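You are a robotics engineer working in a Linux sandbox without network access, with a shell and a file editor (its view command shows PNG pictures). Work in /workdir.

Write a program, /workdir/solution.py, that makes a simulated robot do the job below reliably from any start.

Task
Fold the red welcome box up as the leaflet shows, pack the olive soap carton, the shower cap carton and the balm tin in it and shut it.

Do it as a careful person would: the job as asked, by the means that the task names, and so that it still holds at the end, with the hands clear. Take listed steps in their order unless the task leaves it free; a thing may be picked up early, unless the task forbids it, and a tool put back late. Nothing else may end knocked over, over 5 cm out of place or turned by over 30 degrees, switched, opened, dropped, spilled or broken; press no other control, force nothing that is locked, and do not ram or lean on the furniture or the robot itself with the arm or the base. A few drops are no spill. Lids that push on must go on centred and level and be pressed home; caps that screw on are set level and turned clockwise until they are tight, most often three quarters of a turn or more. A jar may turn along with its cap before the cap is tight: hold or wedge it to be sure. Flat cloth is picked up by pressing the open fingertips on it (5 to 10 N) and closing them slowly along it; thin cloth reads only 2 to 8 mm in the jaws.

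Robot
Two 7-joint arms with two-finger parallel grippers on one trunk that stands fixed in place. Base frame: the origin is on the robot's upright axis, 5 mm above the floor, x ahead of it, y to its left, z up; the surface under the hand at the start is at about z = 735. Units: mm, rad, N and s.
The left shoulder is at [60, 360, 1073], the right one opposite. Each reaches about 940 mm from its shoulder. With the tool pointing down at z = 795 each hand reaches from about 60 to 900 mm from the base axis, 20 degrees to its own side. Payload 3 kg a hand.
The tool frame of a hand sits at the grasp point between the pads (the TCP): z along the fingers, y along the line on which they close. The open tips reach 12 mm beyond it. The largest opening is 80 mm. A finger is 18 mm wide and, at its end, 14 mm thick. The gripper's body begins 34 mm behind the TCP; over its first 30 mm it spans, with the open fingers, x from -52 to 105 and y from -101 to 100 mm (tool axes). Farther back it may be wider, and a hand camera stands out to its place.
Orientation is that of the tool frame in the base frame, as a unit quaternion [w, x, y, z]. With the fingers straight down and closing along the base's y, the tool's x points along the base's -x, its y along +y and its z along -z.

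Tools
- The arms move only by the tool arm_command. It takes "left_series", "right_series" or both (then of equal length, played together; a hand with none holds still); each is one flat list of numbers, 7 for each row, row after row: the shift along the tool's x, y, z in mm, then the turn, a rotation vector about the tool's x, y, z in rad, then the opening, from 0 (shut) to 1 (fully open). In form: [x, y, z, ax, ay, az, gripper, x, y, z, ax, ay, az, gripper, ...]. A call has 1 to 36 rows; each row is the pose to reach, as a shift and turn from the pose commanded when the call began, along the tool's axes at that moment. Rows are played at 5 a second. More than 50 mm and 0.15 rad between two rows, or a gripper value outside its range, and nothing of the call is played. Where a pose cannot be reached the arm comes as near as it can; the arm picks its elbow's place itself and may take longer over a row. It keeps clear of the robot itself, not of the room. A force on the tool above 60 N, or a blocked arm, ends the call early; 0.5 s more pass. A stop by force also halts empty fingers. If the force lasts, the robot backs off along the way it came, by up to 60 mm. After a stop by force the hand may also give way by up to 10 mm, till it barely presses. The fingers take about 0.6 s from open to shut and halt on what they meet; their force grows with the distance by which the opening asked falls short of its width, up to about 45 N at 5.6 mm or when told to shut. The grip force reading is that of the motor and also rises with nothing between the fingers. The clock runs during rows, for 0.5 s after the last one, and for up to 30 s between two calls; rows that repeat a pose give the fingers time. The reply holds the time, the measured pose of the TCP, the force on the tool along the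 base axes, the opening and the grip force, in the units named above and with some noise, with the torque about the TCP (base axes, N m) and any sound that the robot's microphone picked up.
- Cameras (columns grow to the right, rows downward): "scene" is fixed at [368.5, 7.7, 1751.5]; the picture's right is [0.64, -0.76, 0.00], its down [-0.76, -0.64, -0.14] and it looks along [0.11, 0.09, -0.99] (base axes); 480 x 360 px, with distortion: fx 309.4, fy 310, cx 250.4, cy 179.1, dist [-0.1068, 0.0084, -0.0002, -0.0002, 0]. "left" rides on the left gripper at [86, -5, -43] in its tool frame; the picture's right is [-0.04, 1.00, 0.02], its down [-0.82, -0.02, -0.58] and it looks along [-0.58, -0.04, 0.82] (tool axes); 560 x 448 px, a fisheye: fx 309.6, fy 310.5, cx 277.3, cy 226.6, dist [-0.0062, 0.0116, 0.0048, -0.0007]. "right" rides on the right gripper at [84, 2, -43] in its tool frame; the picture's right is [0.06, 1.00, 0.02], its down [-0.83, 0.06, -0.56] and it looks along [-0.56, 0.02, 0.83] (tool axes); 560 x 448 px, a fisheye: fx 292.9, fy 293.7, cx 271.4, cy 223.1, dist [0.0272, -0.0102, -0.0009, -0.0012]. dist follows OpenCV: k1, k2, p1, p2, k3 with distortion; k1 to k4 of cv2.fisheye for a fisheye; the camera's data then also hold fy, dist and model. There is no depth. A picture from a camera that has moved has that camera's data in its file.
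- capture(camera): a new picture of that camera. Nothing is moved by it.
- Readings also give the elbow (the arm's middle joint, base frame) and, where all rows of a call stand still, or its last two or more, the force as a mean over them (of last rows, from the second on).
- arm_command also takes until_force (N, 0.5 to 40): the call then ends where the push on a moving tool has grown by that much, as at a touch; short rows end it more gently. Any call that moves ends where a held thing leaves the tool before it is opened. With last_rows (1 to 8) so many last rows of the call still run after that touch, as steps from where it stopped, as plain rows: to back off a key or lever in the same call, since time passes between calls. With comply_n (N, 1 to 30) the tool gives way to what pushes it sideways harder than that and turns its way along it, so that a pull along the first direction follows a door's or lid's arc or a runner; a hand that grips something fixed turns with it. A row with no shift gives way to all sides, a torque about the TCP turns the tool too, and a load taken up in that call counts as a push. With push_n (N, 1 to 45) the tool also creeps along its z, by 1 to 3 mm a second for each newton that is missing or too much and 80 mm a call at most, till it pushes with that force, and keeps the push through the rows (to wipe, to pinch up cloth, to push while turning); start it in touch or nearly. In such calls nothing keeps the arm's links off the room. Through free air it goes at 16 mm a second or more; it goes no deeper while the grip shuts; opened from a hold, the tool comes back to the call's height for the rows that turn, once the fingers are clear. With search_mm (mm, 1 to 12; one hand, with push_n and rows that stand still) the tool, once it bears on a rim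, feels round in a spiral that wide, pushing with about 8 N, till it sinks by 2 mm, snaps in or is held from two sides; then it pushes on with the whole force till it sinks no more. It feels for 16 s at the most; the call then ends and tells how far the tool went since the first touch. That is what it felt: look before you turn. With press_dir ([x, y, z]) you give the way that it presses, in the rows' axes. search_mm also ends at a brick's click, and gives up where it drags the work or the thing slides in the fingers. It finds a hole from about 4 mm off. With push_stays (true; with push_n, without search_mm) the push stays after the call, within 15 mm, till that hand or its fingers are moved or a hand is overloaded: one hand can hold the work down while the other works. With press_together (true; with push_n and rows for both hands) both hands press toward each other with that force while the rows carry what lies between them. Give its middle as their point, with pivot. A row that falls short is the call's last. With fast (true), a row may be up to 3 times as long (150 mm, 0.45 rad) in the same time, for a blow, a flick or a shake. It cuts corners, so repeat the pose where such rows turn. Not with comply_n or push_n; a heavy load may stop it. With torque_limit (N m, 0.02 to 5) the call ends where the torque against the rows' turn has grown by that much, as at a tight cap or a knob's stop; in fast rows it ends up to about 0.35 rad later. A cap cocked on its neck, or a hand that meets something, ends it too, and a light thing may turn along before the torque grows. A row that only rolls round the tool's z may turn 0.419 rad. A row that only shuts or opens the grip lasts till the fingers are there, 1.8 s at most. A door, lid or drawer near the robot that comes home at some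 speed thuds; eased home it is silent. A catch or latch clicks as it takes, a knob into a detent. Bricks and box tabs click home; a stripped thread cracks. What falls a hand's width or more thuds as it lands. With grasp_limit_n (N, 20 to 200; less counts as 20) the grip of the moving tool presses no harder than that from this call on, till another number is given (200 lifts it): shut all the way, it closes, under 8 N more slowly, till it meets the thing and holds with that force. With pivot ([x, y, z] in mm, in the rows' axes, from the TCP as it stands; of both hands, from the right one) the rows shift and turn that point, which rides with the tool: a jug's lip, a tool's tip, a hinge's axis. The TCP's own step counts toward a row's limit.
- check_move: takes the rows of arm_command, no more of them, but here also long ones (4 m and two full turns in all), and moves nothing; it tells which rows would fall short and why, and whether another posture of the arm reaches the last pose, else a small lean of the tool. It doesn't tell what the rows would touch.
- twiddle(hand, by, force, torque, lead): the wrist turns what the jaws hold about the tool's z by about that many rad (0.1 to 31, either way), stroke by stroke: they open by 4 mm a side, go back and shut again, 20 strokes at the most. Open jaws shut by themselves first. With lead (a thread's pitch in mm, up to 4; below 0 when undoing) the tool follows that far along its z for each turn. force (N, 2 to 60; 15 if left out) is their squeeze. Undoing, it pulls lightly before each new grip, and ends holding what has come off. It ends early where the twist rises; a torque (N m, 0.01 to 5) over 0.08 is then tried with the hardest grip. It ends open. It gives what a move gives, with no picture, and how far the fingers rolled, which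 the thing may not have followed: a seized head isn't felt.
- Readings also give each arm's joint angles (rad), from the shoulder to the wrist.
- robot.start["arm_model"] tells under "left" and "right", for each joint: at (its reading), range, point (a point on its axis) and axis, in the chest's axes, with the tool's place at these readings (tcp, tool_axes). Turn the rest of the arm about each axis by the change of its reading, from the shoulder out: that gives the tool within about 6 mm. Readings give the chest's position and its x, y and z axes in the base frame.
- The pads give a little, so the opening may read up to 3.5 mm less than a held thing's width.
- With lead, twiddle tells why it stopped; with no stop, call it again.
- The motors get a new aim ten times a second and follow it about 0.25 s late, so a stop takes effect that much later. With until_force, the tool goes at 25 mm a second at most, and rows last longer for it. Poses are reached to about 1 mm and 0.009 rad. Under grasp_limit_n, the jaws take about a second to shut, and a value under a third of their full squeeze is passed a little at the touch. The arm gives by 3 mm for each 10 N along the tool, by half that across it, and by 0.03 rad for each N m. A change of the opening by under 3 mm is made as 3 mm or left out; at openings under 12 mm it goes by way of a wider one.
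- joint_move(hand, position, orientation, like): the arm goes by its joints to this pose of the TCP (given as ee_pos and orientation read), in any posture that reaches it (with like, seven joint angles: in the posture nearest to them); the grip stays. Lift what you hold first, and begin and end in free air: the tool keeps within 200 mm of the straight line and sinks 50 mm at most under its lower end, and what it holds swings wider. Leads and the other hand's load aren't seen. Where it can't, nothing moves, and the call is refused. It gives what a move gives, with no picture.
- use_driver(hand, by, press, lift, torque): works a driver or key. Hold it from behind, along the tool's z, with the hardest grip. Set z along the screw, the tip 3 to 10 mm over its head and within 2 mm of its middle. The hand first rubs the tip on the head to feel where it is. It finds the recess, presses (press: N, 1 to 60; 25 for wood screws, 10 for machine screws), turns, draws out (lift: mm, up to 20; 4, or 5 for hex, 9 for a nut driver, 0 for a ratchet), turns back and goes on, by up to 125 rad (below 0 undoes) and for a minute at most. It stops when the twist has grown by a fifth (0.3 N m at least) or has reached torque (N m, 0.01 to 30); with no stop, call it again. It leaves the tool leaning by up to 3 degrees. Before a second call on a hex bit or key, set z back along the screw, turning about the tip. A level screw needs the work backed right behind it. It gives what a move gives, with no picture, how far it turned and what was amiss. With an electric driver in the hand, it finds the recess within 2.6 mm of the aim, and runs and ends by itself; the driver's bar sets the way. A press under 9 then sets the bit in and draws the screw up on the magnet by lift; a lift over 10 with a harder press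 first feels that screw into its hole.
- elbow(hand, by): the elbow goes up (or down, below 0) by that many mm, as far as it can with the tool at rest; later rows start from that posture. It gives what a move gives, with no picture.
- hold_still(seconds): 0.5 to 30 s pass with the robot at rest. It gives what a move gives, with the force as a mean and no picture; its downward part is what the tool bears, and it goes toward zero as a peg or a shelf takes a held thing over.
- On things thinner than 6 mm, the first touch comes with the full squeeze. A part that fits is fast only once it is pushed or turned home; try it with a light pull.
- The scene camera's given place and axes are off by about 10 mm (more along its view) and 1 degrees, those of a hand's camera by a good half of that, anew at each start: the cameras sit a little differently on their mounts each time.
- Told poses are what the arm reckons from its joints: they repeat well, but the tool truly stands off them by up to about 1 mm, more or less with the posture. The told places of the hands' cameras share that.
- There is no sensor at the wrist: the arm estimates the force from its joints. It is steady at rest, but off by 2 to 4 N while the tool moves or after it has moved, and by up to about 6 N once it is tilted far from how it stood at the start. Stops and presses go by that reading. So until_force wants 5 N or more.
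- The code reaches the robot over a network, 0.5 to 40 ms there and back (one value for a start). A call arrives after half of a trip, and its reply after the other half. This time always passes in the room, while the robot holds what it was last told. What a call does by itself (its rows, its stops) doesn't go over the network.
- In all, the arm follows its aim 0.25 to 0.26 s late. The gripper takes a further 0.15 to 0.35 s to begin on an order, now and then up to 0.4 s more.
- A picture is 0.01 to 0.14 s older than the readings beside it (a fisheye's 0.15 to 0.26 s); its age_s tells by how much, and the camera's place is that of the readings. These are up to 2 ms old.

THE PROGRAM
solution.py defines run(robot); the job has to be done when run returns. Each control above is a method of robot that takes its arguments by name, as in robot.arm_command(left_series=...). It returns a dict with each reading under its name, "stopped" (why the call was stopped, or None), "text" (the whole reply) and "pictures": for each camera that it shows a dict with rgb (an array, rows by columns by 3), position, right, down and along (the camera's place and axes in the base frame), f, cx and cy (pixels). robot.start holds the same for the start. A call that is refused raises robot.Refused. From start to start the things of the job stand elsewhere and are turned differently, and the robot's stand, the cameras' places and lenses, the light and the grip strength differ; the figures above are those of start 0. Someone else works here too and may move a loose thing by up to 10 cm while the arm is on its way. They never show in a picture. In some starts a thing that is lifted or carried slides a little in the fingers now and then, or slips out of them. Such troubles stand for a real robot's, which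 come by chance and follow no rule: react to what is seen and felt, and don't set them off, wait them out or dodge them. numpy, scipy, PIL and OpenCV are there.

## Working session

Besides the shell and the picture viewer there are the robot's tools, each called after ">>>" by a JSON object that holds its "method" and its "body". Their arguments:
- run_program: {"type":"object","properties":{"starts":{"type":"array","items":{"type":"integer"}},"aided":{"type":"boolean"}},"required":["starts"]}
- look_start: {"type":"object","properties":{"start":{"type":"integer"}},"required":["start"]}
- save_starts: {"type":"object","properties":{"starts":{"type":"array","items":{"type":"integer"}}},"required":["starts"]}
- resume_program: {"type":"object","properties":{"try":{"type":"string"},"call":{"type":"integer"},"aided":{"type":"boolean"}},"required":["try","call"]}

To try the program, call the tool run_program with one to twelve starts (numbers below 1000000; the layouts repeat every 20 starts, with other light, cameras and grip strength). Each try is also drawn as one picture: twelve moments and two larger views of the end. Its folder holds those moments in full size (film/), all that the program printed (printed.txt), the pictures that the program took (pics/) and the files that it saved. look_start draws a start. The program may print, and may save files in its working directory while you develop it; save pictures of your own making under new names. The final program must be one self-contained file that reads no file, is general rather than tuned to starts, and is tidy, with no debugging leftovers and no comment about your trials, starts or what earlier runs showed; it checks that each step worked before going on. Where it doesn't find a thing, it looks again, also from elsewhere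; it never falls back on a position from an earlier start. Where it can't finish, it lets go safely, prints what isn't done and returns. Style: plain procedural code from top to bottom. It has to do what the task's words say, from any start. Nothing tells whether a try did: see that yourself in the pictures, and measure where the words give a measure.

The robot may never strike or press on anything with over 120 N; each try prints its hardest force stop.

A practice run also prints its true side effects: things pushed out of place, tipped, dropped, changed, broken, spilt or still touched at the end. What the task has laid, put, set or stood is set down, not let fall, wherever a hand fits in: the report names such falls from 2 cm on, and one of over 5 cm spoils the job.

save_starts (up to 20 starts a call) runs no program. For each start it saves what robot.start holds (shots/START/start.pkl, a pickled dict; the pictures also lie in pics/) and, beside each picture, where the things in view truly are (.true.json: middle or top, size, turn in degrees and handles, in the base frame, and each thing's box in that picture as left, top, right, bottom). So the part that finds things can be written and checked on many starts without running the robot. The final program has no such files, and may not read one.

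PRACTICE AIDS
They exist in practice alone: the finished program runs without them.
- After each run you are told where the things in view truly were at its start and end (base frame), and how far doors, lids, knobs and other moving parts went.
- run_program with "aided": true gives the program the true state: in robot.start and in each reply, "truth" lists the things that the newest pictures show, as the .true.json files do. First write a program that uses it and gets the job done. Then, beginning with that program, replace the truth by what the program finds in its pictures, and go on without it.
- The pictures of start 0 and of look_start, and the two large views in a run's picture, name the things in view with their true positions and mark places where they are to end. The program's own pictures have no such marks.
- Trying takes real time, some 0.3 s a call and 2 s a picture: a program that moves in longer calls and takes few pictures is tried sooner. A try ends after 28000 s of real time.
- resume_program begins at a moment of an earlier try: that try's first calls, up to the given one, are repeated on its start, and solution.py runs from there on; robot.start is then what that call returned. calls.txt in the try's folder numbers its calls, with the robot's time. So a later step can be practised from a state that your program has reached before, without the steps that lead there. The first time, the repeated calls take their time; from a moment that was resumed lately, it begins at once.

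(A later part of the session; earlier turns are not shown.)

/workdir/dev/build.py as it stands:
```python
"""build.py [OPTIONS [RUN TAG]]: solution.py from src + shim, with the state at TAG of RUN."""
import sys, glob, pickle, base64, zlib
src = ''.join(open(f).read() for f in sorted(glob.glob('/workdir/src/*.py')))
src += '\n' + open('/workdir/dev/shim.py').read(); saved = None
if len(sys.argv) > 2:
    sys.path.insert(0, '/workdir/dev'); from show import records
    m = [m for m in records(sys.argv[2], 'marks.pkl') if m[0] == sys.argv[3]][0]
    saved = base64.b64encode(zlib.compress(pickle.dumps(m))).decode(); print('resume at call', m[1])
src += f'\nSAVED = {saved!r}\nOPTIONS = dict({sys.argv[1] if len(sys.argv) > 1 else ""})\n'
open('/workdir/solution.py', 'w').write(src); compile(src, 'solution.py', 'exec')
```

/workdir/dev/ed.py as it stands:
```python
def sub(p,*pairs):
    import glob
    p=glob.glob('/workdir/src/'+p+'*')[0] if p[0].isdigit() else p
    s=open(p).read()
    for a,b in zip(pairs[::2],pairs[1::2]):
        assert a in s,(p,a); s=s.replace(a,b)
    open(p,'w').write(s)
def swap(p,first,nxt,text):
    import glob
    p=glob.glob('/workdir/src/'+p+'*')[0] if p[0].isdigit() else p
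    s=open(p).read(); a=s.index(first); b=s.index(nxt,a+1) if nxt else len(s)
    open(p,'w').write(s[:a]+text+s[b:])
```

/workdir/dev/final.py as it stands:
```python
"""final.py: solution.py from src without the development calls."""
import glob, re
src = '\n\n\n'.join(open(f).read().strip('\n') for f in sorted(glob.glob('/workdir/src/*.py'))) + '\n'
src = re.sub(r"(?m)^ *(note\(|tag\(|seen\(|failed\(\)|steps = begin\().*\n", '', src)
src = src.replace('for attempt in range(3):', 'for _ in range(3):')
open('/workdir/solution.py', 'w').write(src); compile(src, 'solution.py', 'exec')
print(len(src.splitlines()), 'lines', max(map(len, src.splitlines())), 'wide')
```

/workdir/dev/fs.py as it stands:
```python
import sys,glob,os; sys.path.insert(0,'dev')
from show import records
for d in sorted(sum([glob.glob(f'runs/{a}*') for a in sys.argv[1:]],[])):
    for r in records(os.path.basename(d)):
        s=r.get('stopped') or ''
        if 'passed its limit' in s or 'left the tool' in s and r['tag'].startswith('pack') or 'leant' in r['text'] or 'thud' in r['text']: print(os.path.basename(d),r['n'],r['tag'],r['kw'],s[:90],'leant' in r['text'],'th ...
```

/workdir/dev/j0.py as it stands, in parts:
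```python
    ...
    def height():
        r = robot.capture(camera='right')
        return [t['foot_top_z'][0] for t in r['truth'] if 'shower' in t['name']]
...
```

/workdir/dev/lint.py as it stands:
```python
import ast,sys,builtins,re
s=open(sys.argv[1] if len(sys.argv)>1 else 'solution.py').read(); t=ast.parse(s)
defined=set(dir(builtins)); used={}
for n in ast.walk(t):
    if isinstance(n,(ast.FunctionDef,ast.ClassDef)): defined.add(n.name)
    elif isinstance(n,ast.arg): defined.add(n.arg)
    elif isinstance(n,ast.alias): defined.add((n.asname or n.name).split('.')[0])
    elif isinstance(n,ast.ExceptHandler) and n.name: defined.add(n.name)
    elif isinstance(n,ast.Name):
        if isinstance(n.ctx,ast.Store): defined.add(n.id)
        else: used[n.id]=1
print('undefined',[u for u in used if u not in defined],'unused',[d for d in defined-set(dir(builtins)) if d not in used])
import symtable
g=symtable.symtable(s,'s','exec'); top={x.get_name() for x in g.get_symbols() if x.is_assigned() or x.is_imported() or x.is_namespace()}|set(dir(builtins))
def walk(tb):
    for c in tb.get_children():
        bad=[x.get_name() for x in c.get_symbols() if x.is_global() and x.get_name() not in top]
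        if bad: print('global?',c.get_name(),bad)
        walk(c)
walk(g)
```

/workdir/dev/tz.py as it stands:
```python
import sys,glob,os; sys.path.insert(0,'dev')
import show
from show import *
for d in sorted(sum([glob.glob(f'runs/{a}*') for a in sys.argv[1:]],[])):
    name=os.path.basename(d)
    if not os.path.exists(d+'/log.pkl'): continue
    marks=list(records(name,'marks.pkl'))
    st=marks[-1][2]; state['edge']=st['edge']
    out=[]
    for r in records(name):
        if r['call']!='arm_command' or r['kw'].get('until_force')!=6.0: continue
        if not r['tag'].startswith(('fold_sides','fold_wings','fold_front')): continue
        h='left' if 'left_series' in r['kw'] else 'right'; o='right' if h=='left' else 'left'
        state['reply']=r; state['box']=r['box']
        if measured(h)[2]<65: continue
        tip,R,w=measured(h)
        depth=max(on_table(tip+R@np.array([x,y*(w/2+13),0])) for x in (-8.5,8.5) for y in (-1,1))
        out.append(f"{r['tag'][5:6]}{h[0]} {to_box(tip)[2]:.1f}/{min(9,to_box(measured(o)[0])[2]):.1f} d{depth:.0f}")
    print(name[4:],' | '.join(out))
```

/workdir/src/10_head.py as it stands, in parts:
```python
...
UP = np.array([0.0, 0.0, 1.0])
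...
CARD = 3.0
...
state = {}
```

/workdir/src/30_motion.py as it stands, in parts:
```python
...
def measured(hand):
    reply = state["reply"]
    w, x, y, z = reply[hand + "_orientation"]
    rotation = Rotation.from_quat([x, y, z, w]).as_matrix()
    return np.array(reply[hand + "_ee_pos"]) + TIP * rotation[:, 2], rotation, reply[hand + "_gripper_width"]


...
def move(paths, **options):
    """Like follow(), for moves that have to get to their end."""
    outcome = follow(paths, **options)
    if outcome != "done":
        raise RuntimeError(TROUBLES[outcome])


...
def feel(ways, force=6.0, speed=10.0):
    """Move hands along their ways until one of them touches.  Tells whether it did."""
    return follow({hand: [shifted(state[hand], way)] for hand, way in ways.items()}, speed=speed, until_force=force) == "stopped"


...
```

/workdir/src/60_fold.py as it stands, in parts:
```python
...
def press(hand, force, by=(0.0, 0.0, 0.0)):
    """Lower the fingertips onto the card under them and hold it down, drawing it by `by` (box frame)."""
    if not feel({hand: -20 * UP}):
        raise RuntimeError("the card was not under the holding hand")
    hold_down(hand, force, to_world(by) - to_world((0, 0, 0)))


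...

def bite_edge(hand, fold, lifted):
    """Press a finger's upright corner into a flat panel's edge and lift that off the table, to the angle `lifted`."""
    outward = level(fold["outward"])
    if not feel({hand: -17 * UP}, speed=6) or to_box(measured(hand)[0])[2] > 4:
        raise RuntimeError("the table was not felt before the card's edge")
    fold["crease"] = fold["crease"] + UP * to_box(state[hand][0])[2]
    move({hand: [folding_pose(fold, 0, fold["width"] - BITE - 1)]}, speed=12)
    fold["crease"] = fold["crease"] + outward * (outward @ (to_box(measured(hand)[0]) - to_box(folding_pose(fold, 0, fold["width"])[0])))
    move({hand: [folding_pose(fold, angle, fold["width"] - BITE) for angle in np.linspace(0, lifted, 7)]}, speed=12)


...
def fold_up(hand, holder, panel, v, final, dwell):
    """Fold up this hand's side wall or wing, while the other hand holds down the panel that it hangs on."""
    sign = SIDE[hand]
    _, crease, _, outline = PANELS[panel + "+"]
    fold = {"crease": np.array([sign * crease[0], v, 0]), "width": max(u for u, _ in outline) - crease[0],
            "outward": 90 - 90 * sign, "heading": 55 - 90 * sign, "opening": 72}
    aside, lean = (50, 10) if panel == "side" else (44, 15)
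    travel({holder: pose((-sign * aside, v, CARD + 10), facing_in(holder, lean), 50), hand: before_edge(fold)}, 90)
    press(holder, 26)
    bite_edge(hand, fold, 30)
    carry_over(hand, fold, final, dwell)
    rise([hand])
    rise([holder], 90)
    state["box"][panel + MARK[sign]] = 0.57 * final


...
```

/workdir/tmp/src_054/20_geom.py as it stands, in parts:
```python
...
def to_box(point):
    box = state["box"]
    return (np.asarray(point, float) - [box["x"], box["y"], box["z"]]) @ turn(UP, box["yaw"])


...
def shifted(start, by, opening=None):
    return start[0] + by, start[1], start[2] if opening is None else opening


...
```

```bash
cd /workdir && sed -i 's/^from show import \*/from show import *\non_table=lambda p: p[:2]@state["edge"][0]-state["edge"][1]/' dev/tz.py && python3 dev/tz.py 070 072 074 075
```

```text
start105 sl 0.4/4.7 d166 | sr 0.3/4.7 d117 | fr 0.3/9.0 d228 | fr 0.3/9.0 d228 | wl 0.5/5.2 d192 | wr 0.4/5.2 d14
start68 sl 1.4/6.3 d153 | sr 2.0/5.6 d152 | fr 2.3/9.0 d235 | fr 2.1/9.0 d235 | wl 1.4/6.8 d93 | wr 2.3/6.2 d124
start70 sl 1.2/4.8 d259 | sr 1.1/4.8 d157 | fr 1.1/9.0 d287 | fr 0.9/9.0 d287 | wl 1.2/5.6 d265 | wr 1.0/5.5 d88
start83 sl -0.8/3.6 d295 | sr -0.4/3.2 d117 | fr -0.4/9.0 d157 | fr -0.3/9.0 d156 | wl -1.0/4.2 d304 | wr -0.6/3.8 d77
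start84 sl -0.5/3.6 d258 | sr -0.8/3.1 d123 | fr -0.4/9.0 d262 | fr -0.6/9.0 d262 | wl -0.7/4.2 d273 | wr -0.6/4.0 d72
start89 sl 0.1/4.7 d214 | sr 0.8/4.3 d115 | fr 0.6/9.0 d258 | fr 0.5/9.0 d258 | wl 0.4/5.1 d221 | wr 0.6/4.9 d48
start112 sl -0.2/3.9 d266 | sr -0.2/3.5 d139 | fr -0.5/9.0 d201 | fr -0.6/9.0 d201 | wl -0.7/4.4 d238 | wr -0.2/4.2 d100
start123 sl -0.6/3.6 d293 | sr -0.1/3.3 d125 | fr -0.3/9.0 d158 | fr -0.2/9.0 d157
start82 sl 0.7/4.2 d219 | sr 0.2/4.5 d203 | fr 0.6/9.0 d298 | fr 0.3/9.0 d298 | wl 0.5/4.8 d220 | wr 0.3/5.3 d238
start91 sl 0.9/5.4 d186 | sr 1.5/4.7 d128 | fr 1.3/9.0 d166 | fr 1.2/9.0 d166 | wl 1.4/5.9 d148 | wr 1.3/6.0 d127
start93 sl 0.3/4.3 d230 | sr 0.4/4.1 d166 | fr -0.1/9.0 d216 | fr 0.1/9.0 d216 | wl 0.0/5.2 d256 | wr 0.2/4.6 d61
start98 sl -0.9/3.1 d241 | sr -0.9/2.9 d139 | fr -0.9/9.0 d205 | fr -0.9/9.0 d206 | wl -1.3/3.6 d240 | wr -0.6/3.4 d175
start104 sl -0.7/3.8 d257 | sr -0.2/3.6 d124 | fr -0.4/9.0 d262 | fr -0.3/9.0 d261 | wl -0.3/4.6 d272 | wr -0.3/4.1 d74
start125 sl 0.3/3.8 d163 | sr 0.1/4.2 d118 | fr -0.4/9.0 d230 | fr -0.1/9.0 d229 | wl 0.2/4.6 d189 | wr -0.1/4.8 d7
start143 sl 0.4/4.2 d295 | sr 0.0/4.0 d127 | fr -0.1/9.0 d158 | fr -0.1/9.0 d159 | wl 0.3/4.9 d303 | wr -0.1/4.7 d78
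start80 sl 0.3/4.2 d298 | sr -0.0/4.1 d80 | fr -0.0/9.0 d126 | fr -0.1/9.0 d126 | wl 0.2/4.7 d343 | wr 0.1/4.6 d72
start81 sl -0.1/4.6 d314 | sr 0.5/3.8 d109 | fr 0.4/9.0 d137 | fr 0.2/9.0 d136 | wl -0.1/5.2 d331 | wr 0.4/4.7 d74
start86 sl -0.1/4.2 d193 | sr 0.1/3.9 d180 | fr 0.0/9.0 d228 | fr -0.2/9.0 d228 | wl 0.1/4.8 d174 | wr 0.0/4.7 d190
start207 sl 0.6/4.6 d252 | sr 0.6/4.5 d225 | fr 0.5/9.0 d260 | fr 0.8/9.0 d259 | wl 0.6/5.1 d202 | wr 0.8/5.0 d214
start214 sl 0.3/3.5 d192 | sr -0.5/4.2 d149 | fr -0.6/9.0 d175 | fr -0.5/9.0 d175 | wl 0.2/4.1 d185 | wr -0.5/4.7 d179
start215 sl 0.6/4.8 d153 | sr 0.9/4.3 d134 | fr 0.8/9.0 d231 | fr 0.9/9.0 d232 | wl 0.4/5.4 d126 | wr 0.8/4.9 d147
start216 sl -0.3/3.7 d222 | sr -10.4/3.7 d-13 | sr -9.2/3.6 d-12 | sr -9.0/3.5 d-13
start217 sl 0.7/3.6 d230 | sr -0.1/4.5 d198 | fr -0.2/9.0 d220 | fr -0.3/9.0 d220 | wl 0.7/4.4 d194 | wr -0.3/5.1 d196
start219 sl -0.8/3.1 d271 | sr -0.5/3.0 d77 | fr -0.8/9.0 d199 | fr -0.7/9.0 d200 | wl 3.7/4.1 d275 | wr -0.7/3.8 d24 | wl -1.1/4.2 d274
```

```bash
cd /workdir && python3 - <<'E'
import sys; sys.path.insert(0,'dev')
from ed import *
sub('60', '''def bite_edge(hand, fold, lifted):''', '''def lower_to_table(hand):
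    """Lower the fingertips onto the table or, where they are beyond its edge, to its height."""
    for _ in range(2):
        if not feel({hand: (state["table"] - 6 - state[hand][0][2]) * UP}, speed=6):
            move({hand: [shifted(state[hand], (state["table"] - state[hand][0][2]) * UP)]}, speed=12, wait=1)
        if state[hand][0][2] < state["table"] + 2:
            return
    raise RuntimeError("the finger met something before the card's edge")


def bite_edge(hand, fold, lifted):''',
'''    if not feel({hand: -17 * UP}, speed=6) or to_box(measured(hand)[0])[2] > 4:
        raise RuntimeError("the table was not felt before the card's edge")
''', '''    lower_to_table(hand)
''',
'''    press(holder, 26)
''', '''    press(holder, 26)
    state["table"] = measured(holder)[0][2] - CARD - 1
''')
E
python3 dev/final.py && python3 dev/lint.py; python3 dev/build.py "tolerate=8" && echo BUILT
```

```text
1595 lines 178 wide
undefined [] unused ['run', '_']
BUILT
```

>>> {"method": "run_program", "body": {"starts": [216,236,205,239,200,201]}}

```text
start 216: the program ran to its end; ended at 862 s after 392 calls; force stops 0; side effects: none; picture: runs/076_start216/film.png
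truly, at the start (base frame, mm): red welcome box middle [586.0, 183.0, 733.0], turned 28.0 degrees; olive soap carton middle [685.0, -223.0, 744.0], turned -76.0 degrees; red welcome box inside top [585.0, 185.0, 734.0], turned 28.0 degrees; shower cap carton middle [665.0, -144.0, 744.0], turned 71.0 degrees; balm tin middle [702.0, -39.0, 744.0], turned 177.0 degrees; red welcome box back wall middle [543.0, 265.0, 733.0], turned to -0.0 degrees (shut 90.0, open 0.0); red welcome box left back ear middle [444.0, 213.0, 733.0], turned to 0.0 degrees (shut 90.0, open 0.0); red welcome box left side middle [486.0, 131.0, 733.0], turned to -0.0 degrees (shut 90.0, open 0.0); red welcome box lid middle [503.0, 342.0, 733.0], turned to -0.0 degrees (shut 90.0, open 0.0); red welcome box left lid wing middle [412.0, 298.0, 733.0], turned to 0.0 degrees (shut 90.0, open 0.0); red welcome box front wall middle [628.0, 101.0, 733.0], turned to -0.0 degrees (shut 90.0, open 0.0); red welcome box left front ear middle [529.0, 49.0, 733.0], turned to -0.0 degrees (shut 90.0, open 0.0); red welcome box right back ear middle [643.0, 316.0, 733.0], turned to 0.0 degrees (shut 90.0, open 0.0); toiletries tray middle [691.0, -138.0, 737.0], turned -12.0 degrees; red welcome box right side middle [685.0, 235.0, 733.0], turned to -0.0 degrees (shut 90.0, open 0.0); red welcome box wall top middle [642.0, 76.0, 733.0], turned to -0.0 degrees (shut 90.0, open 0.0)
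truly, at the end (base frame, mm): red welcome box right back ear middle [642.0, 166.0, 758.0], turned to 89.5 degrees (shut 90.0, open 0.0); red welcome box wall top middle [565.0, 49.0, 784.0], turned to 89.6 degrees (shut 90.0, open 0.0); red welcome box back wall middle [586.0, 179.0, 759.0], turned to 87.5 degrees (shut 90.0, open 0.0); red welcome box left lid wing middle [495.0, 129.0, 765.0], turned to 90.4 degrees (shut 90.0, open 0.0); red welcome box right lid wing middle [657.0, 104.0, 765.0], turned to 90.1 degrees (shut 90.0, open 0.0); red welcome box left side middle [489.0, 126.0, 759.0], turned to 89.3 degrees (shut 90.0, open 0.0); red welcome box lid flap middle [567.0, 58.0, 763.0], turned to 87.1 degrees (shut 90.0, open 0.0); red welcome box lid middle [576.0, 119.0, 784.0], turned to 92.4 degrees (shut 90.0, open 0.0); red welcome box front wall middle [565.0, 46.0, 759.0], turned to 89.4 degrees (shut 90.0, open 0.0); red welcome box inner wall middle [566.0, 53.0, 759.0], turned to 89.7 degrees (shut 90.0, open 0.0); red welcome box right side middle [661.0, 99.0, 759.0], turned to 90.1 degrees (shut 90.0, open 0.0); box leaflet middle [987.0, 92.0, 864.0], turned -80.0 degrees; toiletries tray middle [691.0, -141.0, 737.0], turned -12.0 degrees; yellow t-shirt middle [752.0, 591.0, 760.0], its own corners (two of the hem, then the upper outer ends) [[687.0, 592.0, 733.0], [736.0, 515.0, 733.0], [772.0, 496.0, 733.0], [689.0, 659.0, 733.0]], the middle of its top edge [854.0, 595.0, 733.0], 20% lying open
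truly, parts that move: red welcome box back wall turns from 90 (shut) to 0 (open) degrees: -0 at the start, -0.6 to 90.5 on the way, 87.5 at the end; red welcome box left back ear turns from 90 (shut) to 0 (open) degrees: 0 at the start, -9.1 to 152.1 on the way, 89.4 at the end; red welcome box left side turns from 90 (shut) to 0 (open) degrees: -0 at the start, -0 to 139 on the way, 89.3 at the end; red welcome box lid turns from 90 (shut) to 0 (open) degrees: -0 at the start, -0.6 to 92.4 on the way, 92.4 at the end; red welcome box left lid wing turns from 90 (shut) to 0 (open) degrees: 0 at the start, 0 to 154.7 on the way, 90.4 at the end; red welcome box front wall turns from 90 (shut) to 0 (open) degrees: -0 at the start, -0 to 91.4 on the way, 89.4 at the end; red welcome box left front ear turns from 90 (shut) to 0 (open) degrees: -0 at the start, -9.1 to 151.8 on the way, 89.6 at the end; red welcome box right back ear turns from 90 (shut) to 0 (open) degrees: 0 at the start, -13.5 to 151.6 on the way, 89.5 at the end
Not yet done: fold up the sides

start 236: the program ran to its end; ended at 842 s after 390 calls; force stops 0; side effects: none; picture: runs/076_start236/film.png
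truly, at the start (base frame, mm): red welcome box middle [586.0, 183.0, 733.0], turned 27.0 degrees; olive soap carton middle [685.0, -223.0, 744.0], turned -76.0 degrees; red welcome box inside top [585.0, 184.0, 734.0], turned 27.0 degrees; shower cap carton middle [665.0, -144.0, 744.0], turned 70.0 degrees; balm tin middle [702.0, -39.0, 744.0], turned 177.0 degrees; red welcome box left back ear middle [444.0, 213.0, 733.0], turned to 0.0 degrees (shut 90.0, open 0.0); red welcome box back wall middle [543.0, 265.0, 733.0], turned to -0.0 degrees (shut 90.0, open 0.0); red welcome box left lid wing middle [412.0, 298.0, 733.0], turned to 0.0 degrees (shut 90.0, open 0.0); red welcome box left side middle [486.0, 131.0, 733.0], turned to -0.0 degrees (shut 90.0, open 0.0); red welcome box lid middle [503.0, 342.0, 733.0], turned to -0.0 degrees (shut 90.0, open 0.0); toiletries tray middle [691.0, -138.0, 737.0], turned -12.0 degrees; red welcome box left front ear middle [529.0, 49.0, 733.0], turned to -0.0 degrees (shut 90.0, open 0.0); red welcome box lid flap middle [465.0, 415.0, 733.0], turned to 0.0 degrees (shut 90.0, open 0.0); red welcome box right back ear middle [643.0, 316.0, 733.0], turned to 0.0 degrees (shut 90.0, open 0.0); red welcome box front wall middle [628.0, 101.0, 733.0], turned to -0.0 degrees (shut 90.0, open 0.0); red welcome box right lid wing middle [591.0, 391.0, 733.0], turned to 0.0 degrees (shut 90.0, open 0.0)
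truly, at the end (base frame, mm): red welcome box middle [570.0, 113.0, 733.0], turned 1.0 degrees; red welcome box right back ear middle [627.0, 177.0, 758.0], turned to 89.5 degrees (shut 90.0, open 0.0); red welcome box left lid wing middle [488.0, 116.0, 765.0], turned to 89.7 degrees (shut 90.0, open 0.0); red welcome box right lid wing middle [652.0, 118.0, 765.0], turned to 89.9 degrees (shut 90.0, open 0.0); red welcome box left side middle [483.0, 112.0, 759.0], turned to 89.3 degrees (shut 90.0, open 0.0); red welcome box wall top middle [571.0, 49.0, 784.0], turned to 89.2 degrees (shut 90.0, open 0.0); red welcome box right side middle [656.0, 114.0, 759.0], turned to 90.1 degrees (shut 90.0, open 0.0); red welcome box back wall middle [569.0, 180.0, 759.0], turned to 87.5 degrees (shut 90.0, open 0.0); red welcome box lid middle [570.0, 120.0, 784.0], turned to 92.4 degrees (shut 90.0, open 0.0); red welcome box lid flap middle [570.0, 57.0, 763.0], turned to 87.0 degrees (shut 90.0, open 0.0); red welcome box front wall middle [571.0, 46.0, 759.0], turned to 89.4 degrees (shut 90.0, open 0.0); red welcome box inner wall middle [571.0, 53.0, 759.0], turned to 90.2 degrees (shut 90.0, open 0.0); box leaflet middle [987.0, 91.0, 864.0], turned -80.0 degrees; toiletries tray middle [691.0, -139.0, 737.0], turned -12.0 degrees; yellow t-shirt middle [753.0, 590.0, 759.0], its own corners (two of the hem, then the upper outer ends) [[687.0, 592.0, 733.0], [736.0, 515.0, 733.0], [773.0, 496.0, 733.0], [689.0, 659.0, 733.0]], the middle of its top edge [854.0, 595.0, 733.0], 20% lying open
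truly, parts that move: red welcome box left back ear turns from 90 (shut) to 0 (open) degrees: 0 at the start, -10.3 to 151.5 on the way, 89.4 at the end; red welcome box back wall turns from 90 (shut) to 0 (open) degrees: -0 at the start, -0.6 to 90.6 on the way, 87.5 at the end; red welcome box left lid wing turns from 90 (shut) to 0 (open) degrees: 0 at the start, 0 to 153.6 on the way, 89.7 at the end; red welcome box left side turns from 90 (shut) to 0 (open) degrees: -0 at the start, -0 to 139.6 on the way, 89.3 at the end; red welcome box lid turns from 90 (shut) to 0 (open) degrees: -0 at the start, -0.3 to 92.4 on the way, 92.4 at the end; red welcome box left front ear turns from 90 (shut) to 0 (open) degrees: -0 at the start, -10.3 to 152.1 on the way, 89.6 at the end; red welcome box lid flap turns from 90 (shut) to 0 (open) degrees: 0 at the start, 0 to 115 on the way, 87 at the end; red welcome box right back ear turns from 90 (shut) to 0 (open) degrees: 0 at the start, -12.8 to 152.2 on the way, 89.5 at the end

start 205: the program ran to its end; ended at 857 s after 406 calls; force stops 0; side effects: none; picture: runs/076_start205/film.png
truly, at the start (base frame, mm): red welcome box middle [571.0, 239.0, 732.0], turned -7.0 degrees; olive soap carton middle [733.0, -164.0, 744.0], turned -75.0 degrees; red welcome box inside top [571.0, 241.0, 734.0], turned -7.0 degrees; shower cap carton middle [643.0, -168.0, 744.0], turned 122.0 degrees; balm tin middle [574.0, -180.0, 744.0], turned -84.0 degrees; red welcome box left side middle [460.0, 252.0, 732.0], turned to -0.0 degrees (shut 90.0, open 0.0); red welcome box left back ear middle [470.0, 343.0, 732.0], turned to 0.0 degrees (shut 90.0, open 0.0); red welcome box back wall middle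 [582.0, 331.0, 732.0], turned to -0.0 degrees (shut 90.0, open 0.0); toiletries tray middle [652.0, -172.0, 737.0], turned 85.0 degrees; red welcome box left front ear middle [449.0, 160.0, 732.0], turned to -0.0 degrees (shut 90.0, open 0.0); red welcome box front wall middle [561.0, 148.0, 732.0], turned to -0.0 degrees (shut 90.0, open 0.0); red welcome box wall top middle [557.0, 119.0, 732.0], turned to -0.0 degrees (shut 90.0, open 0.0); red welcome box left lid wing middle [491.0, 432.0, 732.0], turned to 0.0 degrees (shut 90.0, open 0.0); red welcome box lid middle [591.0, 417.0, 732.0], turned to -0.0 degrees (shut 90.0, open 0.0); red welcome box right side middle [683.0, 227.0, 732.0], turned to -0.0 degrees (shut 90.0, open 0.0); red welcome box inner wall middle [554.0, 91.0, 732.0], turned to -0.0 degrees (shut 90.0, open 0.0)
truly, at the end (base frame, mm): red welcome box middle [544.0, 50.0, 732.0], turned 2.0 degrees; red welcome box right back ear middle [600.0, 115.0, 758.0], turned to 89.5 degrees (shut 90.0, open 0.0); red welcome box left lid wing middle [461.0, 51.0, 764.0], turned to 89.3 degrees (shut 90.0, open 0.0); red welcome box right lid wing middle [625.0, 56.0, 764.0], turned to 90.4 degrees (shut 90.0, open 0.0); red welcome box left side middle [457.0, 47.0, 758.0], turned to 89.3 degrees (shut 90.0, open 0.0); red welcome box wall top middle [546.0, -14.0, 783.0], turned to 89.0 degrees (shut 90.0, open 0.0); red welcome box right side middle [630.0, 52.0, 758.0], turned to 90.2 degrees (shut 90.0, open 0.0); red welcome box back wall middle [542.0, 117.0, 758.0], turned to 87.5 degrees (shut 90.0, open 0.0); red welcome box lid middle [543.0, 57.0, 783.0], turned to 92.4 degrees (shut 90.0, open 0.0); red welcome box lid flap middle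 [545.0, -6.0, 762.0], turned to 87.2 degrees (shut 90.0, open 0.0); red welcome box front wall middle [546.0, -17.0, 758.0], turned to 89.4 degrees (shut 90.0, open 0.0); red welcome box inner wall middle [545.0, -10.0, 758.0], turned to 90.2 degrees (shut 90.0, open 0.0); box leaflet middle [840.0, 165.0, 863.0], turned -93.0 degrees; toiletries tray middle [652.0, -172.0, 737.0], turned 85.0 degrees
truly, parts that move: red welcome box left side turns from 90 (shut) to 0 (open) degrees: -0 at the start, -0 to 141 on the way, 89.3 at the end; red welcome box left back ear turns from 90 (shut) to 0 (open) degrees: 0 at the start, -13.3 to 153 on the way, 89.4 at the end; red welcome box back wall turns from 90 (shut) to 0 (open) degrees: -0 at the start, -0.3 to 90.7 on the way, 87.5 at the end; red welcome box left front ear turns from 90 (shut) to 0 (open) degrees: -0 at the start, -13.3 to 153.1 on the way, 89.6 at the end; red welcome box front wall turns from 90 (shut) to 0 (open) degrees: -0 at the start, -0 to 91.4 on the way, 89.4 at the end; red welcome box wall top turns from 90 (shut) to 0 (open) degrees: -0 at the start, -0.9 to 97.6 on the way, 89 at the end; red welcome box left lid wing turns from 90 (shut) to 0 (open) degrees: 0 at the start, 0 to 153.3 on the way, 89.3 at the end; red welcome box lid turns from 90 (shut) to 0 (open) degrees: -0 at the start, -0.8 to 92.5 on the way, 92.4 at the end

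start 239: the program ran to its end; ended at 876 s after 406 calls; force stops 0; side effects: none; picture: runs/076_start239/film.png
truly, at the start (base frame, mm): red welcome box middle [542.0, 196.0, 750.0], turned 162.0 degrees; olive soap carton middle [581.0, -197.0, 763.0], turned 48.0 degrees; red welcome box inside top [541.0, 195.0, 751.0], turned 162.0 degrees; shower cap carton middle [511.0, -219.0, 761.0], turned 120.0 degrees; balm tin middle [673.0, -175.0, 762.0], turned -20.0 degrees; toiletries tray middle [587.0, -180.0, 754.0], turned -79.0 degrees; red welcome box right side middle [435.0, 230.0, 750.0], turned to -0.0 degrees (shut 90.0, open 0.0); red welcome box right front ear middle [463.0, 318.0, 750.0], turned to -0.0 degrees (shut 90.0, open 0.0); red welcome box front wall middle [570.0, 284.0, 750.0], turned to -0.0 degrees (shut 90.0, open 0.0); red welcome box wall top middle [578.0, 312.0, 750.0], turned to -0.0 degrees (shut 90.0, open 0.0); red welcome box right back ear middle [407.0, 143.0, 750.0], turned to 0.0 degrees (shut 90.0, open 0.0); red welcome box back wall middle [514.0, 108.0, 750.0], turned to -0.0 degrees (shut 90.0, open 0.0); red welcome box inner wall middle [587.0, 339.0, 750.0], turned to -0.0 degrees (shut 90.0, open 0.0); red welcome box left side middle [648.0, 162.0, 750.0], turned to -0.0 degrees (shut 90.0, open 0.0); red welcome box left front ear middle [676.0, 250.0, 750.0], turned to -0.0 degrees (shut 90.0, open 0.0); fire extinguisher middle [819.0, -438.0, 916.0], turned -172.0 degrees
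truly, at the end (base frame, mm): red welcome box middle [543.0, 49.0, 750.0], turned 1.0 degrees; red welcome box right back ear middle [600.0, 113.0, 775.0], turned to 89.5 degrees (shut 90.0, open 0.0); red welcome box left lid wing middle [461.0, 51.0, 782.0], turned to 89.1 degrees (shut 90.0, open 0.0); red welcome box left side middle [456.0, 47.0, 775.0], turned to 89.3 degrees (shut 90.0, open 0.0); red welcome box wall top middle [544.0, -15.0, 801.0], turned to 88.9 degrees (shut 90.0, open 0.0); red welcome box right lid wing middle [625.0, 54.0, 782.0], turned to 90.4 degrees (shut 90.0, open 0.0); red welcome box right side middle [630.0, 50.0, 775.0], turned to 89.9 degrees (shut 90.0, open 0.0); box leaflet middle [821.0, 153.0, 881.0], turned -89.0 degrees; red welcome box back wall middle [542.0, 116.0, 775.0], turned to 87.5 degrees (shut 90.0, open 0.0); red welcome box lid middle [543.0, 56.0, 801.0], turned to 92.4 degrees (shut 90.0, open 0.0); red welcome box lid flap middle [544.0, -7.0, 780.0], turned to 87.2 degrees (shut 90.0, open 0.0); red welcome box front wall middle [544.0, -18.0, 775.0], turned to 89.4 degrees (shut 90.0, open 0.0); red welcome box inner wall middle [544.0, -11.0, 776.0], turned to 90.3 degrees (shut 90.0, open 0.0); toiletries tray middle [587.0, -180.0, 754.0], turned -79.0 degrees; yellow t-shirt middle [688.0, 540.0, 776.0], its own corners (two of the hem, then the upper outer ends) [[623.0, 550.0, 750.0], [663.0, 467.0, 750.0], [697.0, 444.0, 749.0], [634.0, 616.0, 749.0]], the middle of its top edge [790.0, 533.0, 750.0], 20% lying open
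truly, parts that move: red welcome box right side turns from 90 (shut) to 0 (open) degrees: -0 at the start, -0 to 139.9 on the way, 89.9 at the end; red welcome box right front ear turns from 90 (shut) to 0 (open) degrees: -0 at the start, -11 to 150.7 on the way, 89.6 at the end; red welcome box front wall turns from 90 (shut) to 0 (open) degrees: -0 at the start, -0 to 91.4 on the way, 89.4 at the end; red welcome box wall top turns from 90 (shut) to 0 (open) degrees: -0 at the start, -0 to 97.5 on the way, 88.9 at the end; red welcome box right back ear turns from 90 (shut) to 0 (open) degrees: 0 at the start, -11 to 152.1 on the way, 89.5 at the end; red welcome box back wall turns from 90 (shut) to 0 (open) degrees: -0 at the start, -0.6 to 90.5 on the way, 87.5 at the end; red welcome box inner wall turns from 90 (shut) to 0 (open) degrees: -0 at the start, -0 to 110 on the way, 90.3 at the end; red welcome box left side turns from 90 (shut) to 0 (open) degrees: -0 at the start, -0.1 to 139.5 on the way, 89.3 at the end

start 200: the program ran to its end; ended at 902 s after 409 calls; force stops 0; side effects: none; picture: runs/076_start200/film.png
truly, at the start (base frame, mm): red welcome box middle [495.0, 364.0, 736.0], turned -160.0 degrees; olive soap carton middle [521.0, -55.0, 750.0], turned 176.0 degrees; red welcome box inside top [496.0, 363.0, 738.0], turned -160.0 degrees; shower cap carton middle [558.0, -138.0, 748.0], turned 170.0 degrees; balm tin middle [443.0, -22.0, 748.0], turned 136.0 degrees; red welcome box back wall middle [527.0, 278.0, 736.0], turned to -0.0 degrees (shut 90.0, open 0.0); red welcome box front wall middle [463.0, 451.0, 736.0], turned to -0.0 degrees (shut 90.0, open 0.0); red welcome box right side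 middle [390.0, 325.0, 736.0], turned to -0.0 degrees (shut 90.0, open 0.0); red welcome box left side middle [600.0, 404.0, 736.0], turned to -0.0 degrees (shut 90.0, open 0.0); red welcome box wall top middle [453.0, 478.0, 736.0], turned to -0.0 degrees (shut 90.0, open 0.0); toiletries tray middle [506.0, -62.0, 741.0], turned 38.0 degrees; red welcome box right back ear middle [422.0, 239.0, 736.0], turned to 0.0 degrees (shut 90.0, open 0.0); red welcome box left back ear middle [632.0, 318.0, 736.0], turned to 0.0 degrees (shut 90.0, open 0.0); red welcome box right front ear middle [358.0, 412.0, 736.0], turned to -0.0 degrees (shut 90.0, open 0.0); red welcome box left front ear middle [568.0, 490.0, 736.0], turned to -0.0 degrees (shut 90.0, open 0.0); red welcome box inner wall middle [443.0, 505.0, 736.0], turned to -0.0 degrees (shut 90.0, open 0.0)
truly, at the end (base frame, mm): red welcome box wall top middle [476.0, 101.0, 787.0], turned to 88.7 degrees (shut 90.0, open 0.0); red welcome box left lid wing middle [406.0, 181.0, 768.0], turned to 89.7 degrees (shut 90.0, open 0.0); red welcome box back wall middle [497.0, 231.0, 762.0], turned to 87.5 degrees (shut 90.0, open 0.0); red welcome box left side middle [400.0, 177.0, 762.0], turned to 89.3 degrees (shut 90.0, open 0.0); red welcome box right lid wing middle [568.0, 155.0, 768.0], turned to 90.1 degrees (shut 90.0, open 0.0); red welcome box lid flap middle [478.0, 109.0, 766.0], turned to 86.9 degrees (shut 90.0, open 0.0); red welcome box front wall middle [476.0, 98.0, 762.0], turned to 89.5 degrees (shut 90.0, open 0.0); red welcome box lid middle [487.0, 171.0, 787.0], turned to 92.4 degrees (shut 90.0, open 0.0); red welcome box inner wall middle [477.0, 105.0, 762.0], turned to 90.9 degrees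 (shut 90.0, open 0.0); red welcome box right side middle [571.0, 150.0, 762.0], turned to 90.4 degrees (shut 90.0, open 0.0); toiletries tray middle [507.0, -62.0, 741.0], turned 38.0 degrees; box leaflet middle [861.0, 265.0, 867.0], turned -73.0 degrees
truly, parts that move: red welcome box back wall turns from 90 (shut) to 0 (open) degrees: -0 at the start, -0.5 to 90.6 on the way, 87.5 at the end; red welcome box front wall turns from 90 (shut) to 0 (open) degrees: -0 at the start, -0 to 91.4 on the way, 89.5 at the end; red welcome box right side turns from 90 (shut) to 0 (open) degrees: -0 at the start, -0 to 141.2 on the way, 90.4 at the end; red welcome box left side turns from 90 (shut) to 0 (open) degrees: -0 at the start, -0 to 140.4 on the way, 89.3 at the end; red welcome box wall top turns from 90 (shut) to 0 (open) degrees: -0 at the start, -0.4 to 98.2 on the way, 88.7 at the end; red welcome box right back ear turns from 90 (shut) to 0 (open) degrees: 0 at the start, -13.7 to 152.3 on the way, 89.5 at the end; red welcome box left back ear turns from 90 (shut) to 0 (open) degrees: 0 at the start, -12.1 to 152.3 on the way, 89.5 at the end; red welcome box right front ear turns from 90 (shut) to 0 (open) degrees: -0 at the start, -13.7 to 152.2 on the way, 89.6 at the end

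start 201: the program ran to its end; ended at 857 s after 392 calls; force stops 0; side effects: none; picture: runs/076_start201/film.png
truly, at the start (base frame, mm): red welcome box middle [469.0, 268.0, 738.0], turned -10.0 degrees; olive soap carton middle [461.0, -17.0, 751.0], turned -38.0 degrees; red welcome box inside top [469.0, 270.0, 740.0], turned -10.0 degrees; shower cap carton middle [384.0, -62.0, 750.0], turned -19.0 degrees; balm tin middle [541.0, -16.0, 749.0], turned -73.0 degrees; red welcome box back wall middle [485.0, 359.0, 738.0], turned to -0.0 degrees (shut 90.0, open 0.0); red welcome box left back ear middle [374.0, 378.0, 738.0], turned to 0.0 degrees (shut 90.0, open 0.0); red welcome box left side middle [358.0, 287.0, 738.0], turned to -0.0 degrees (shut 90.0, open 0.0); red welcome box lid middle [499.0, 445.0, 738.0], turned to -0.0 degrees (shut 90.0, open 0.0); red welcome box left lid wing middle [400.0, 465.0, 738.0], turned to 0.0 degrees (shut 90.0, open 0.0); red welcome box front wall middle [453.0, 177.0, 738.0], turned to -0.0 degrees (shut 90.0, open 0.0); red welcome box right back ear middle [595.0, 340.0, 738.0], turned to 0.0 degrees (shut 90.0, open 0.0); red welcome box left front ear middle [343.0, 196.0, 738.0], turned to -0.0 degrees (shut 90.0, open 0.0); red welcome box right side middle [580.0, 249.0, 738.0], turned to -0.0 degrees (shut 90.0, open 0.0); red welcome box wall top middle [448.0, 149.0, 738.0], turned to -0.0 degrees (shut 90.0, open 0.0); red welcome box right lid wing middle [599.0, 431.0, 738.0], turned to 0.0 degrees (shut 90.0, open 0.0)
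truly, at the end (base frame, mm): red welcome box middle [483.0, 175.0, 738.0], turned 1.0 degrees; red welcome box right back ear middle [539.0, 240.0, 764.0], turned to 89.5 degrees (shut 90.0, open 0.0); red welcome box left front ear middle [427.0, 110.0, 764.0], turned to 89.6 degrees (shut 90.0, open 0.0); red welcome box left lid wing middle [401.0, 177.0, 770.0], turned to 90.0 degrees (shut 90.0, open 0.0); red welcome box left side middle [396.0, 173.0, 764.0], turned to 89.3 degrees (shut 90.0, open 0.0); red welcome box right lid wing middle [565.0, 181.0, 770.0], turned to 90.2 degrees (shut 90.0, open 0.0); red welcome box wall top middle [484.0, 111.0, 790.0], turned to 88.9 degrees (shut 90.0, open 0.0); red welcome box right side middle [569.0, 177.0, 764.0], turned to 90.2 degrees (shut 90.0, open 0.0); red welcome box back wall middle [481.0, 242.0, 764.0], turned to 87.5 degrees (shut 90.0, open 0.0); red welcome box lid middle [483.0, 182.0, 789.0], turned to 92.4 degrees (shut 90.0, open 0.0); red welcome box lid flap middle [484.0, 120.0, 768.0], turned to 87.2 degrees (shut 90.0, open 0.0); red welcome box front wall middle [484.0, 108.0, 764.0], turned to 89.4 degrees (shut 90.0, open 0.0); red welcome box inner wall middle [484.0, 115.0, 764.0], turned to 90.4 degrees (shut 90.0, open 0.0); box leaflet middle [766.0, 215.0, 870.0], turned -98.0 degrees; toiletries tray middle [468.0, -37.0, 743.0], turned -66.0 degrees; yellow t-shirt middle [587.0, 691.0, 765.0], its own corners (two of the hem, then the upper outer ends) [[522.0, 699.0, 739.0], [564.0, 617.0, 739.0], [598.0, 596.0, 738.0], [530.0, 765.0, 738.0]], the middle of its top edge [688.0, 687.0, 739.0], 20% lying open
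truly, parts that move: red welcome box back wall turns from 90 (shut) to 0 (open) degrees: -0 at the start, -0.7 to 90.5 on the way, 87.5 at the end; red welcome box left back ear turns from 90 (shut) to 0 (open) degrees: 0 at the start, -11.1 to 149.7 on the way, 89.4 at the end; red welcome box left side turns from 90 (shut) to 0 (open) degrees: -0 at the start, -0 to 139.9 on the way, 89.3 at the end; red welcome box lid turns from 90 (shut) to 0 (open) degrees: -0 at the start, -0.3 to 92.5 on the way, 92.4 at the end; red welcome box left lid wing turns from 90 (shut) to 0 (open) degrees: 0 at the start, 0 to 154 on the way, 90 at the end; red welcome box front wall turns from 90 (shut) to 0 (open) degrees: -0 at the start, -0.1 to 91.4 on the way, 89.4 at the end; red welcome box right back ear turns from 90 (shut) to 0 (open) degrees: 0 at the start, -13.6 to 152.3 on the way, 89.5 at the end; red welcome box left front ear turns from 90 (shut) to 0 (open) degrees: -0 at the start, -11.1 to 152.1 on the way, 89.6 at the end
```

```bash
cd /workdir && python3 dev/show.py 076_start216 47-80 | cut -c1-140; python3 dev/show.py 076_start236 47-60 | cut -c1-140; python3 dev/tz.py 076; grep "look fold_s" runs/076_start2[13]6/log.txt | cut -c1-200; python3 dev/fs.py 075 076
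```

```text
== fold_sides
47 t98 L(49.4,0.1,32.6)F(0,-1,-1)w50.2 R(-181.9,-35.6,27.8)F(1,-1,-2)w71.8
48 t99 L(50.0,0.5,12.6)F(-1,-1,-2) R(-182.4,-35.6,7.5)F(-1,-1,1)
49 t101 L(50.3,-0.1,4.7)F(0,0,0) STOP 
50 t102 L(51.2,-2.1,4.2)F(-4,4,27)
51 t104 L(51.3,-2.2,4.2)F(-2,3,26)
52 t107 l(51.3,-2.2,4.2)F(-2,3,26) R(-182.9,-35.2,-4.9)F(0,1,1)
53 t108 l(51.3,-2.2,4.2)F(-2,3,26) R(-183.1,-35.3,1.2)F(1,0,2)
54 t110 l(51.7,-2.1,3.8)F(0,2,25) R(-170.1,-35.1,1.8)F(-7,-3,4)w71.1
55 t113 l(52.6,-2.6,3.9)F(1,1,24) R(-163.9,-35.4,23.3)F(-6,-1,-1)
56 t118 l(53.3,-2.2,4.0)F(2,3,27) R(-93.3,-35.3,11.3)F(-1,0,0)w72.2
57 t128 l(53.2,-2.4,4.0)F(1,3,27)
58 t130 l(53.1,-2.5,4.0)F(1,3,27) R(-134.7,-35.2,28.4)F(2,1,0)
59 t132 l(53.1,-2.5,4.0)F(1,3,27) R(-134.8,-35.7,98.8)F(0,0,-1)
60 t133 L(49.9,0.4,81.4)F(0,0,-1)
61 t136 L(146.9,75.9,169.9)F(0,0,0)w80.2 R(-149.2,50.2,170.1)F(-1,0,-1)w80.2
62 t137
== fold_sides+
65 t140 L(50.0,0.1,32.2)F(0,0,-1)w50.2 R(-182.6,-35.1,27.5)F(1,-1,0)w71.8
66 t142 L(49.8,-0.0,12.7)F(-1,0,0) R(-182.4,-35.5,8.1)F(1,1,0)
67 t143 L(50.0,-0.4,4.5)F(-1,1,-2) STOP 
68 t145 L(50.9,-1.5,4.0)F(-3,6,25)
69 t147 L(51.0,-1.6,4.0)F(-2,3,26)
70 t150 l(51.0,-1.6,4.0)F(-2,3,26) R(-182.9,-34.9,-4.7)F(1,0,1)
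71 t151 l(51.0,-1.6,4.0)F(-2,3,26) R(-182.7,-35.2,0.9)F(1,1,0)
72 t153 l(51.2,-1.6,4.0)F(-2,3,25) R(-170.2,-35.1,1.0)F(-5,0,1)w71.4
73 t156 l(51.9,-1.9,4.2)F(-1,2,25) R(-161.6,-35.4,24.5)F(0,-2,-3)w71.8
74 t160 l(52.2,-2.0,4.2)F(-1,3,27) R(-92.3,-35.5,15.4)F(-3,-1,7)w71.4
75 t171 l(52.3,-2.1,4.2)F(0,2,27) r(-92.0,-35.5,15.2)F(-2,-1,6)w71.8
76 t173 l(52.3,-2.1,4.2)F(0,2,27) R(-134.8,-34.6,28.3)F(2,-1,0)
77 t175 l(52.3,-2.1,4.2)F(-1,2,25) R(-134.3,-35.5,98.5)F(1,1,-1)
78 t176 L(49.3,1.2,81.6)F(0,0,-2)
79 t178 L(147.7,76.4,170.5)F(0,0,-2)w80.2 R(-149.4,50.7,170.3)F(2,0,0)w80.2
80 t180
== fold_sides
47 t96 R(-51.0,-0.5,79.8)F(-1,0,0)w50.0
48 t98 L(50.0,0.6,32.1)F(-1,-2,-1)w50.0 R(-182.4,-34.9,27.3)F(-1,1,-1)w72.0
49 t99 L(50.0,0.6,12.9)F(0,-4,-1) R(-182.0,-35.4,7.1)F(-1,-1,0)
50 t101 L(50.3,0.3,5.7)F(-1,-4,0) STOP 
51 t102 L(50.3,-0.8,5.0)F(-1,2,27)
52 t104 L(50.3,-0.8,5.0)F(-1,0,27)
53 t107 l(50.2,-0.9,5.0)F(-1,-1,27) R(-182.5,-34.9,1.0)F(-1,0,0) STOP 
54 t108 l(51.0,-1.3,5.0)F(1,-2,26) R(-170.9,-34.8,0.7)F(-10,-1,2)w71.2
55 t111 l(51.8,-1.5,5.1)F(3,-3,26) R(-164.6,-35.1,22.1)F(-10,-1,-1)
56 t116 l(52.0,-1.6,5.1)F(3,-3,26) R(-93.5,-34.8,14.0)F(-6,1,7)w71.8
57 t126 l(52.0,-1.6,5.1)F(3,-3,26) r(-93.3,-35.0,13.7)F(-5,1,7)
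58 t128 l(51.9,-1.6,5.1)F(3,-3,26) R(-135.9,-35.2,27.7)F(1,1,0)
59 t130 l(51.9,-1.6,5.1)F(2,-3,26) R(-135.2,-34.9,97.8)F(-1,0,-1)
60 t131 L(49.7,0.9,83.2)F(-3,-2,-3)
start200 sl 0.4/4.1 d303 | sr 0.1/4.3 d83 | fr 0.1/9.0 d124 | fr -0.1/9.0 d124 | wl 0.1/4.6 d351 | wr 0.3/5.2 d81
start201 sl -1.1/3.2 d310 | sr -1.1/2.8 d101 | fr -0.7/9.0 d137 | fr -0.6/9.0 d137 | wl -1.1/3.6 d335 | wr -0.8/3.6 d76
start205 sl 1.7/5.5 d162 | sr 1.6/6.1 d114 | fr 1.5/9.0 d228 | fr 1.4/9.0 d228 | wl 1.9/6.2 d190 | wr 1.3/6.5 d8
start216 sl 0.2/4.2 d221 | sr -4.9/4.2 d-14 | sr -4.7/4.0 d-14 | fr -0.1/9.0 d118 | fr 0.1/9.0 d118 | wl 0.1/4.6 d202 | wr 0.3/4.7 d69
start236 sl 1.5/4.7 d223 | sr 1.0/5.0 d25 | fr 1.1/9.0 d115 | fr 0.8/9.0 d115 | wl 1.6/5.6 d202 | wr 0.8/6.0 d73
start239 sl 0.5/4.0 d271 | sr 0.4/4.1 d71 | fr 0.1/9.0 d198 | fr 0.1/9.0 d198 | wl 0.2/4.9 d280 | wr 0.1/4.9 d31
runs/076_start216/log.txt:# look fold_sides wrong 0.000 share 0.72 0.85 x=541(-1,0) y=206(-1,0) yaw=54 S+=87(-2,0) S-=9(+76,0)
runs/076_start216/log.txt:# look fold_sides+ wrong 0.000 share 0.85 0.85 x=542(-1,0) y=206(-1,0) yaw=54(0,0) S+=85(+1,0) S-=87(-2,0)
runs/076_start236/log.txt:# look fold_sides wrong 0.000 share 0.81 0.81 x=555(-1,0) y=203(-1,0) yaw=61 S+=86(-1,0) S-=86(-1,0)
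```

```bash
cd /workdir && python3 - <<'E'
import sys; sys.path.insert(0,'dev')
from ed import *
sub('60', '''            move({hand: [shifted(state[hand], (state["table"] - state[hand][0][2]) * UP)]}, speed=12, wait=1)
        if state[hand][0][2] < state["table"] + 2:
''', '''            move({hand: [shifted(state[hand], (state["table"] - 0.5 - measured(hand)[0][2]) * UP)]}, speed=12, wait=1)
        if measured(hand)[0][2] < state["table"] + 2:
''')
E
python3 dev/final.py && python3 dev/lint.py; python3 dev/build.py "tolerate=8, until='fold_sides'" 076_start216 fold_sides && echo BUILT
```

```text
1595 lines 178 wide
undefined [] unused ['run', '_']
resume at call 33
BUILT
```

>>> {"method": "resume_program", "body": {"try": "076_start216", "call": 33}}

```text
start 216: the program ran to its end; ended at 136 s after 31 calls; force stops 0; side effects: none; picture: runs/077_start216/film.png
truly, at the start (base frame, mm): red welcome box middle [586.0, 183.0, 733.0], turned 28.0 degrees; olive soap carton middle [685.0, -223.0, 744.0], turned -76.0 degrees; red welcome box inside top [585.0, 185.0, 734.0], turned 28.0 degrees; shower cap carton middle [665.0, -144.0, 744.0], turned 71.0 degrees; balm tin middle [702.0, -39.0, 744.0], turned 177.0 degrees; red welcome box back wall middle [543.0, 265.0, 733.0], turned to -0.0 degrees (shut 90.0, open 0.0); red welcome box left back ear middle [444.0, 213.0, 733.0], turned to 0.0 degrees (shut 90.0, open 0.0); red welcome box left side middle [486.0, 131.0, 733.0], turned to -0.0 degrees (shut 90.0, open 0.0); red welcome box lid middle [503.0, 342.0, 733.0], turned to -0.0 degrees (shut 90.0, open 0.0); red welcome box left lid wing middle [412.0, 298.0, 733.0], turned to 0.0 degrees (shut 90.0, open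 0.0); red welcome box front wall middle [628.0, 101.0, 733.0], turned to -0.0 degrees (shut 90.0, open 0.0); red welcome box left front ear middle [529.0, 49.0, 733.0], turned to -0.0 degrees (shut 90.0, open 0.0); red welcome box right back ear middle [643.0, 316.0, 733.0], turned to 0.0 degrees (shut 90.0, open 0.0); toiletries tray middle [691.0, -138.0, 737.0], turned -12.0 degrees; red welcome box right side middle [685.0, 235.0, 733.0], turned to -0.0 degrees (shut 90.0, open 0.0); red welcome box wall top middle [642.0, 76.0, 733.0], turned to -0.0 degrees (shut 90.0, open 0.0)
truly, at the end (base frame, mm): red welcome box middle [542.0, 207.0, 733.0], turned 54.0 degrees; olive soap carton middle [685.0, -223.0, 744.0], turned -76.0 degrees; red welcome box inside top [541.0, 208.0, 735.0], turned 54.0 degrees; shower cap carton middle [665.0, -144.0, 744.0], turned 71.0 degrees; balm tin middle [702.0, -39.0, 744.0], turned 177.0 degrees; red welcome box right back ear middle [520.0, 333.0, 758.0], turned to -1.1 degrees (shut 90.0, open 0.0); red welcome box left back ear middle [415.0, 187.0, 758.0], turned to -1.0 degrees (shut 90.0, open 0.0); red welcome box left side middle [489.0, 134.0, 758.0], turned to 82.3 degrees (shut 90.0, open 0.0); red welcome box right side middle [594.0, 279.0, 759.0], turned to 83.7 degrees (shut 90.0, open 0.0); red welcome box right lid wing middle [453.0, 395.0, 733.0], turned to 0.0 degrees (shut 90.0, open 0.0); red welcome box left front ear middle [564.0, 79.0, 758.0], turned to -1.0 degrees (shut 90.0, open 0.0); red welcome box left lid wing middle [335.0, 232.0, 733.0], turned to -0.0 degrees (shut 90.0, open 0.0); red welcome box back wall middle [467.0, 261.0, 733.0], turned to 0.0 degrees (shut 90.0, open 0.0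); red welcome box right front ear middle [670.0, 225.0, 758.0], turned to -1.1 degrees (shut 90.0, open 0.0); red welcome box lid middle [397.0, 312.0, 733.0], turned to -0.0 degrees (shut 90.0, open 0.0); red welcome box front wall middle [617.0, 153.0, 733.0], turned to 0.0 degrees (shut 90.0, open 0.0)
truly, parts that move: red welcome box back wall turns from 90 (shut) to 0 (open) degrees: -0 at the start, -0 to -0 on the way, 0 at the end; red welcome box left back ear turns from 90 (shut) to 0 (open) degrees: 0 at the start, -8.7 to 0 on the way, -1 at the end; red welcome box left side turns from 90 (shut) to 0 (open) degrees: -0 at the start, -0 to 138.8 on the way, 82.3 at the end; red welcome box lid turns from 90 (shut) to 0 (open) degrees: -0 at the start, -0 to -0 on the way, -0 at the end; red welcome box left lid wing turns from 90 (shut) to 0 (open) degrees: 0 at the start, 0 to 0 on the way, -0 at the end; red welcome box front wall turns from 90 (shut) to 0 (open) degrees: -0 at the start, -0 to -0 on the way, 0 at the end; red welcome box left front ear turns from 90 (shut) to 0 (open) degrees: -0 at the start, -8.7 to 0.2 on the way, -1 at the end; red welcome box right back ear turns from 90 (shut) to 0 (open) degrees: 0 at the start, -13.6 to 0 on the way, -1.1 at the end
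```

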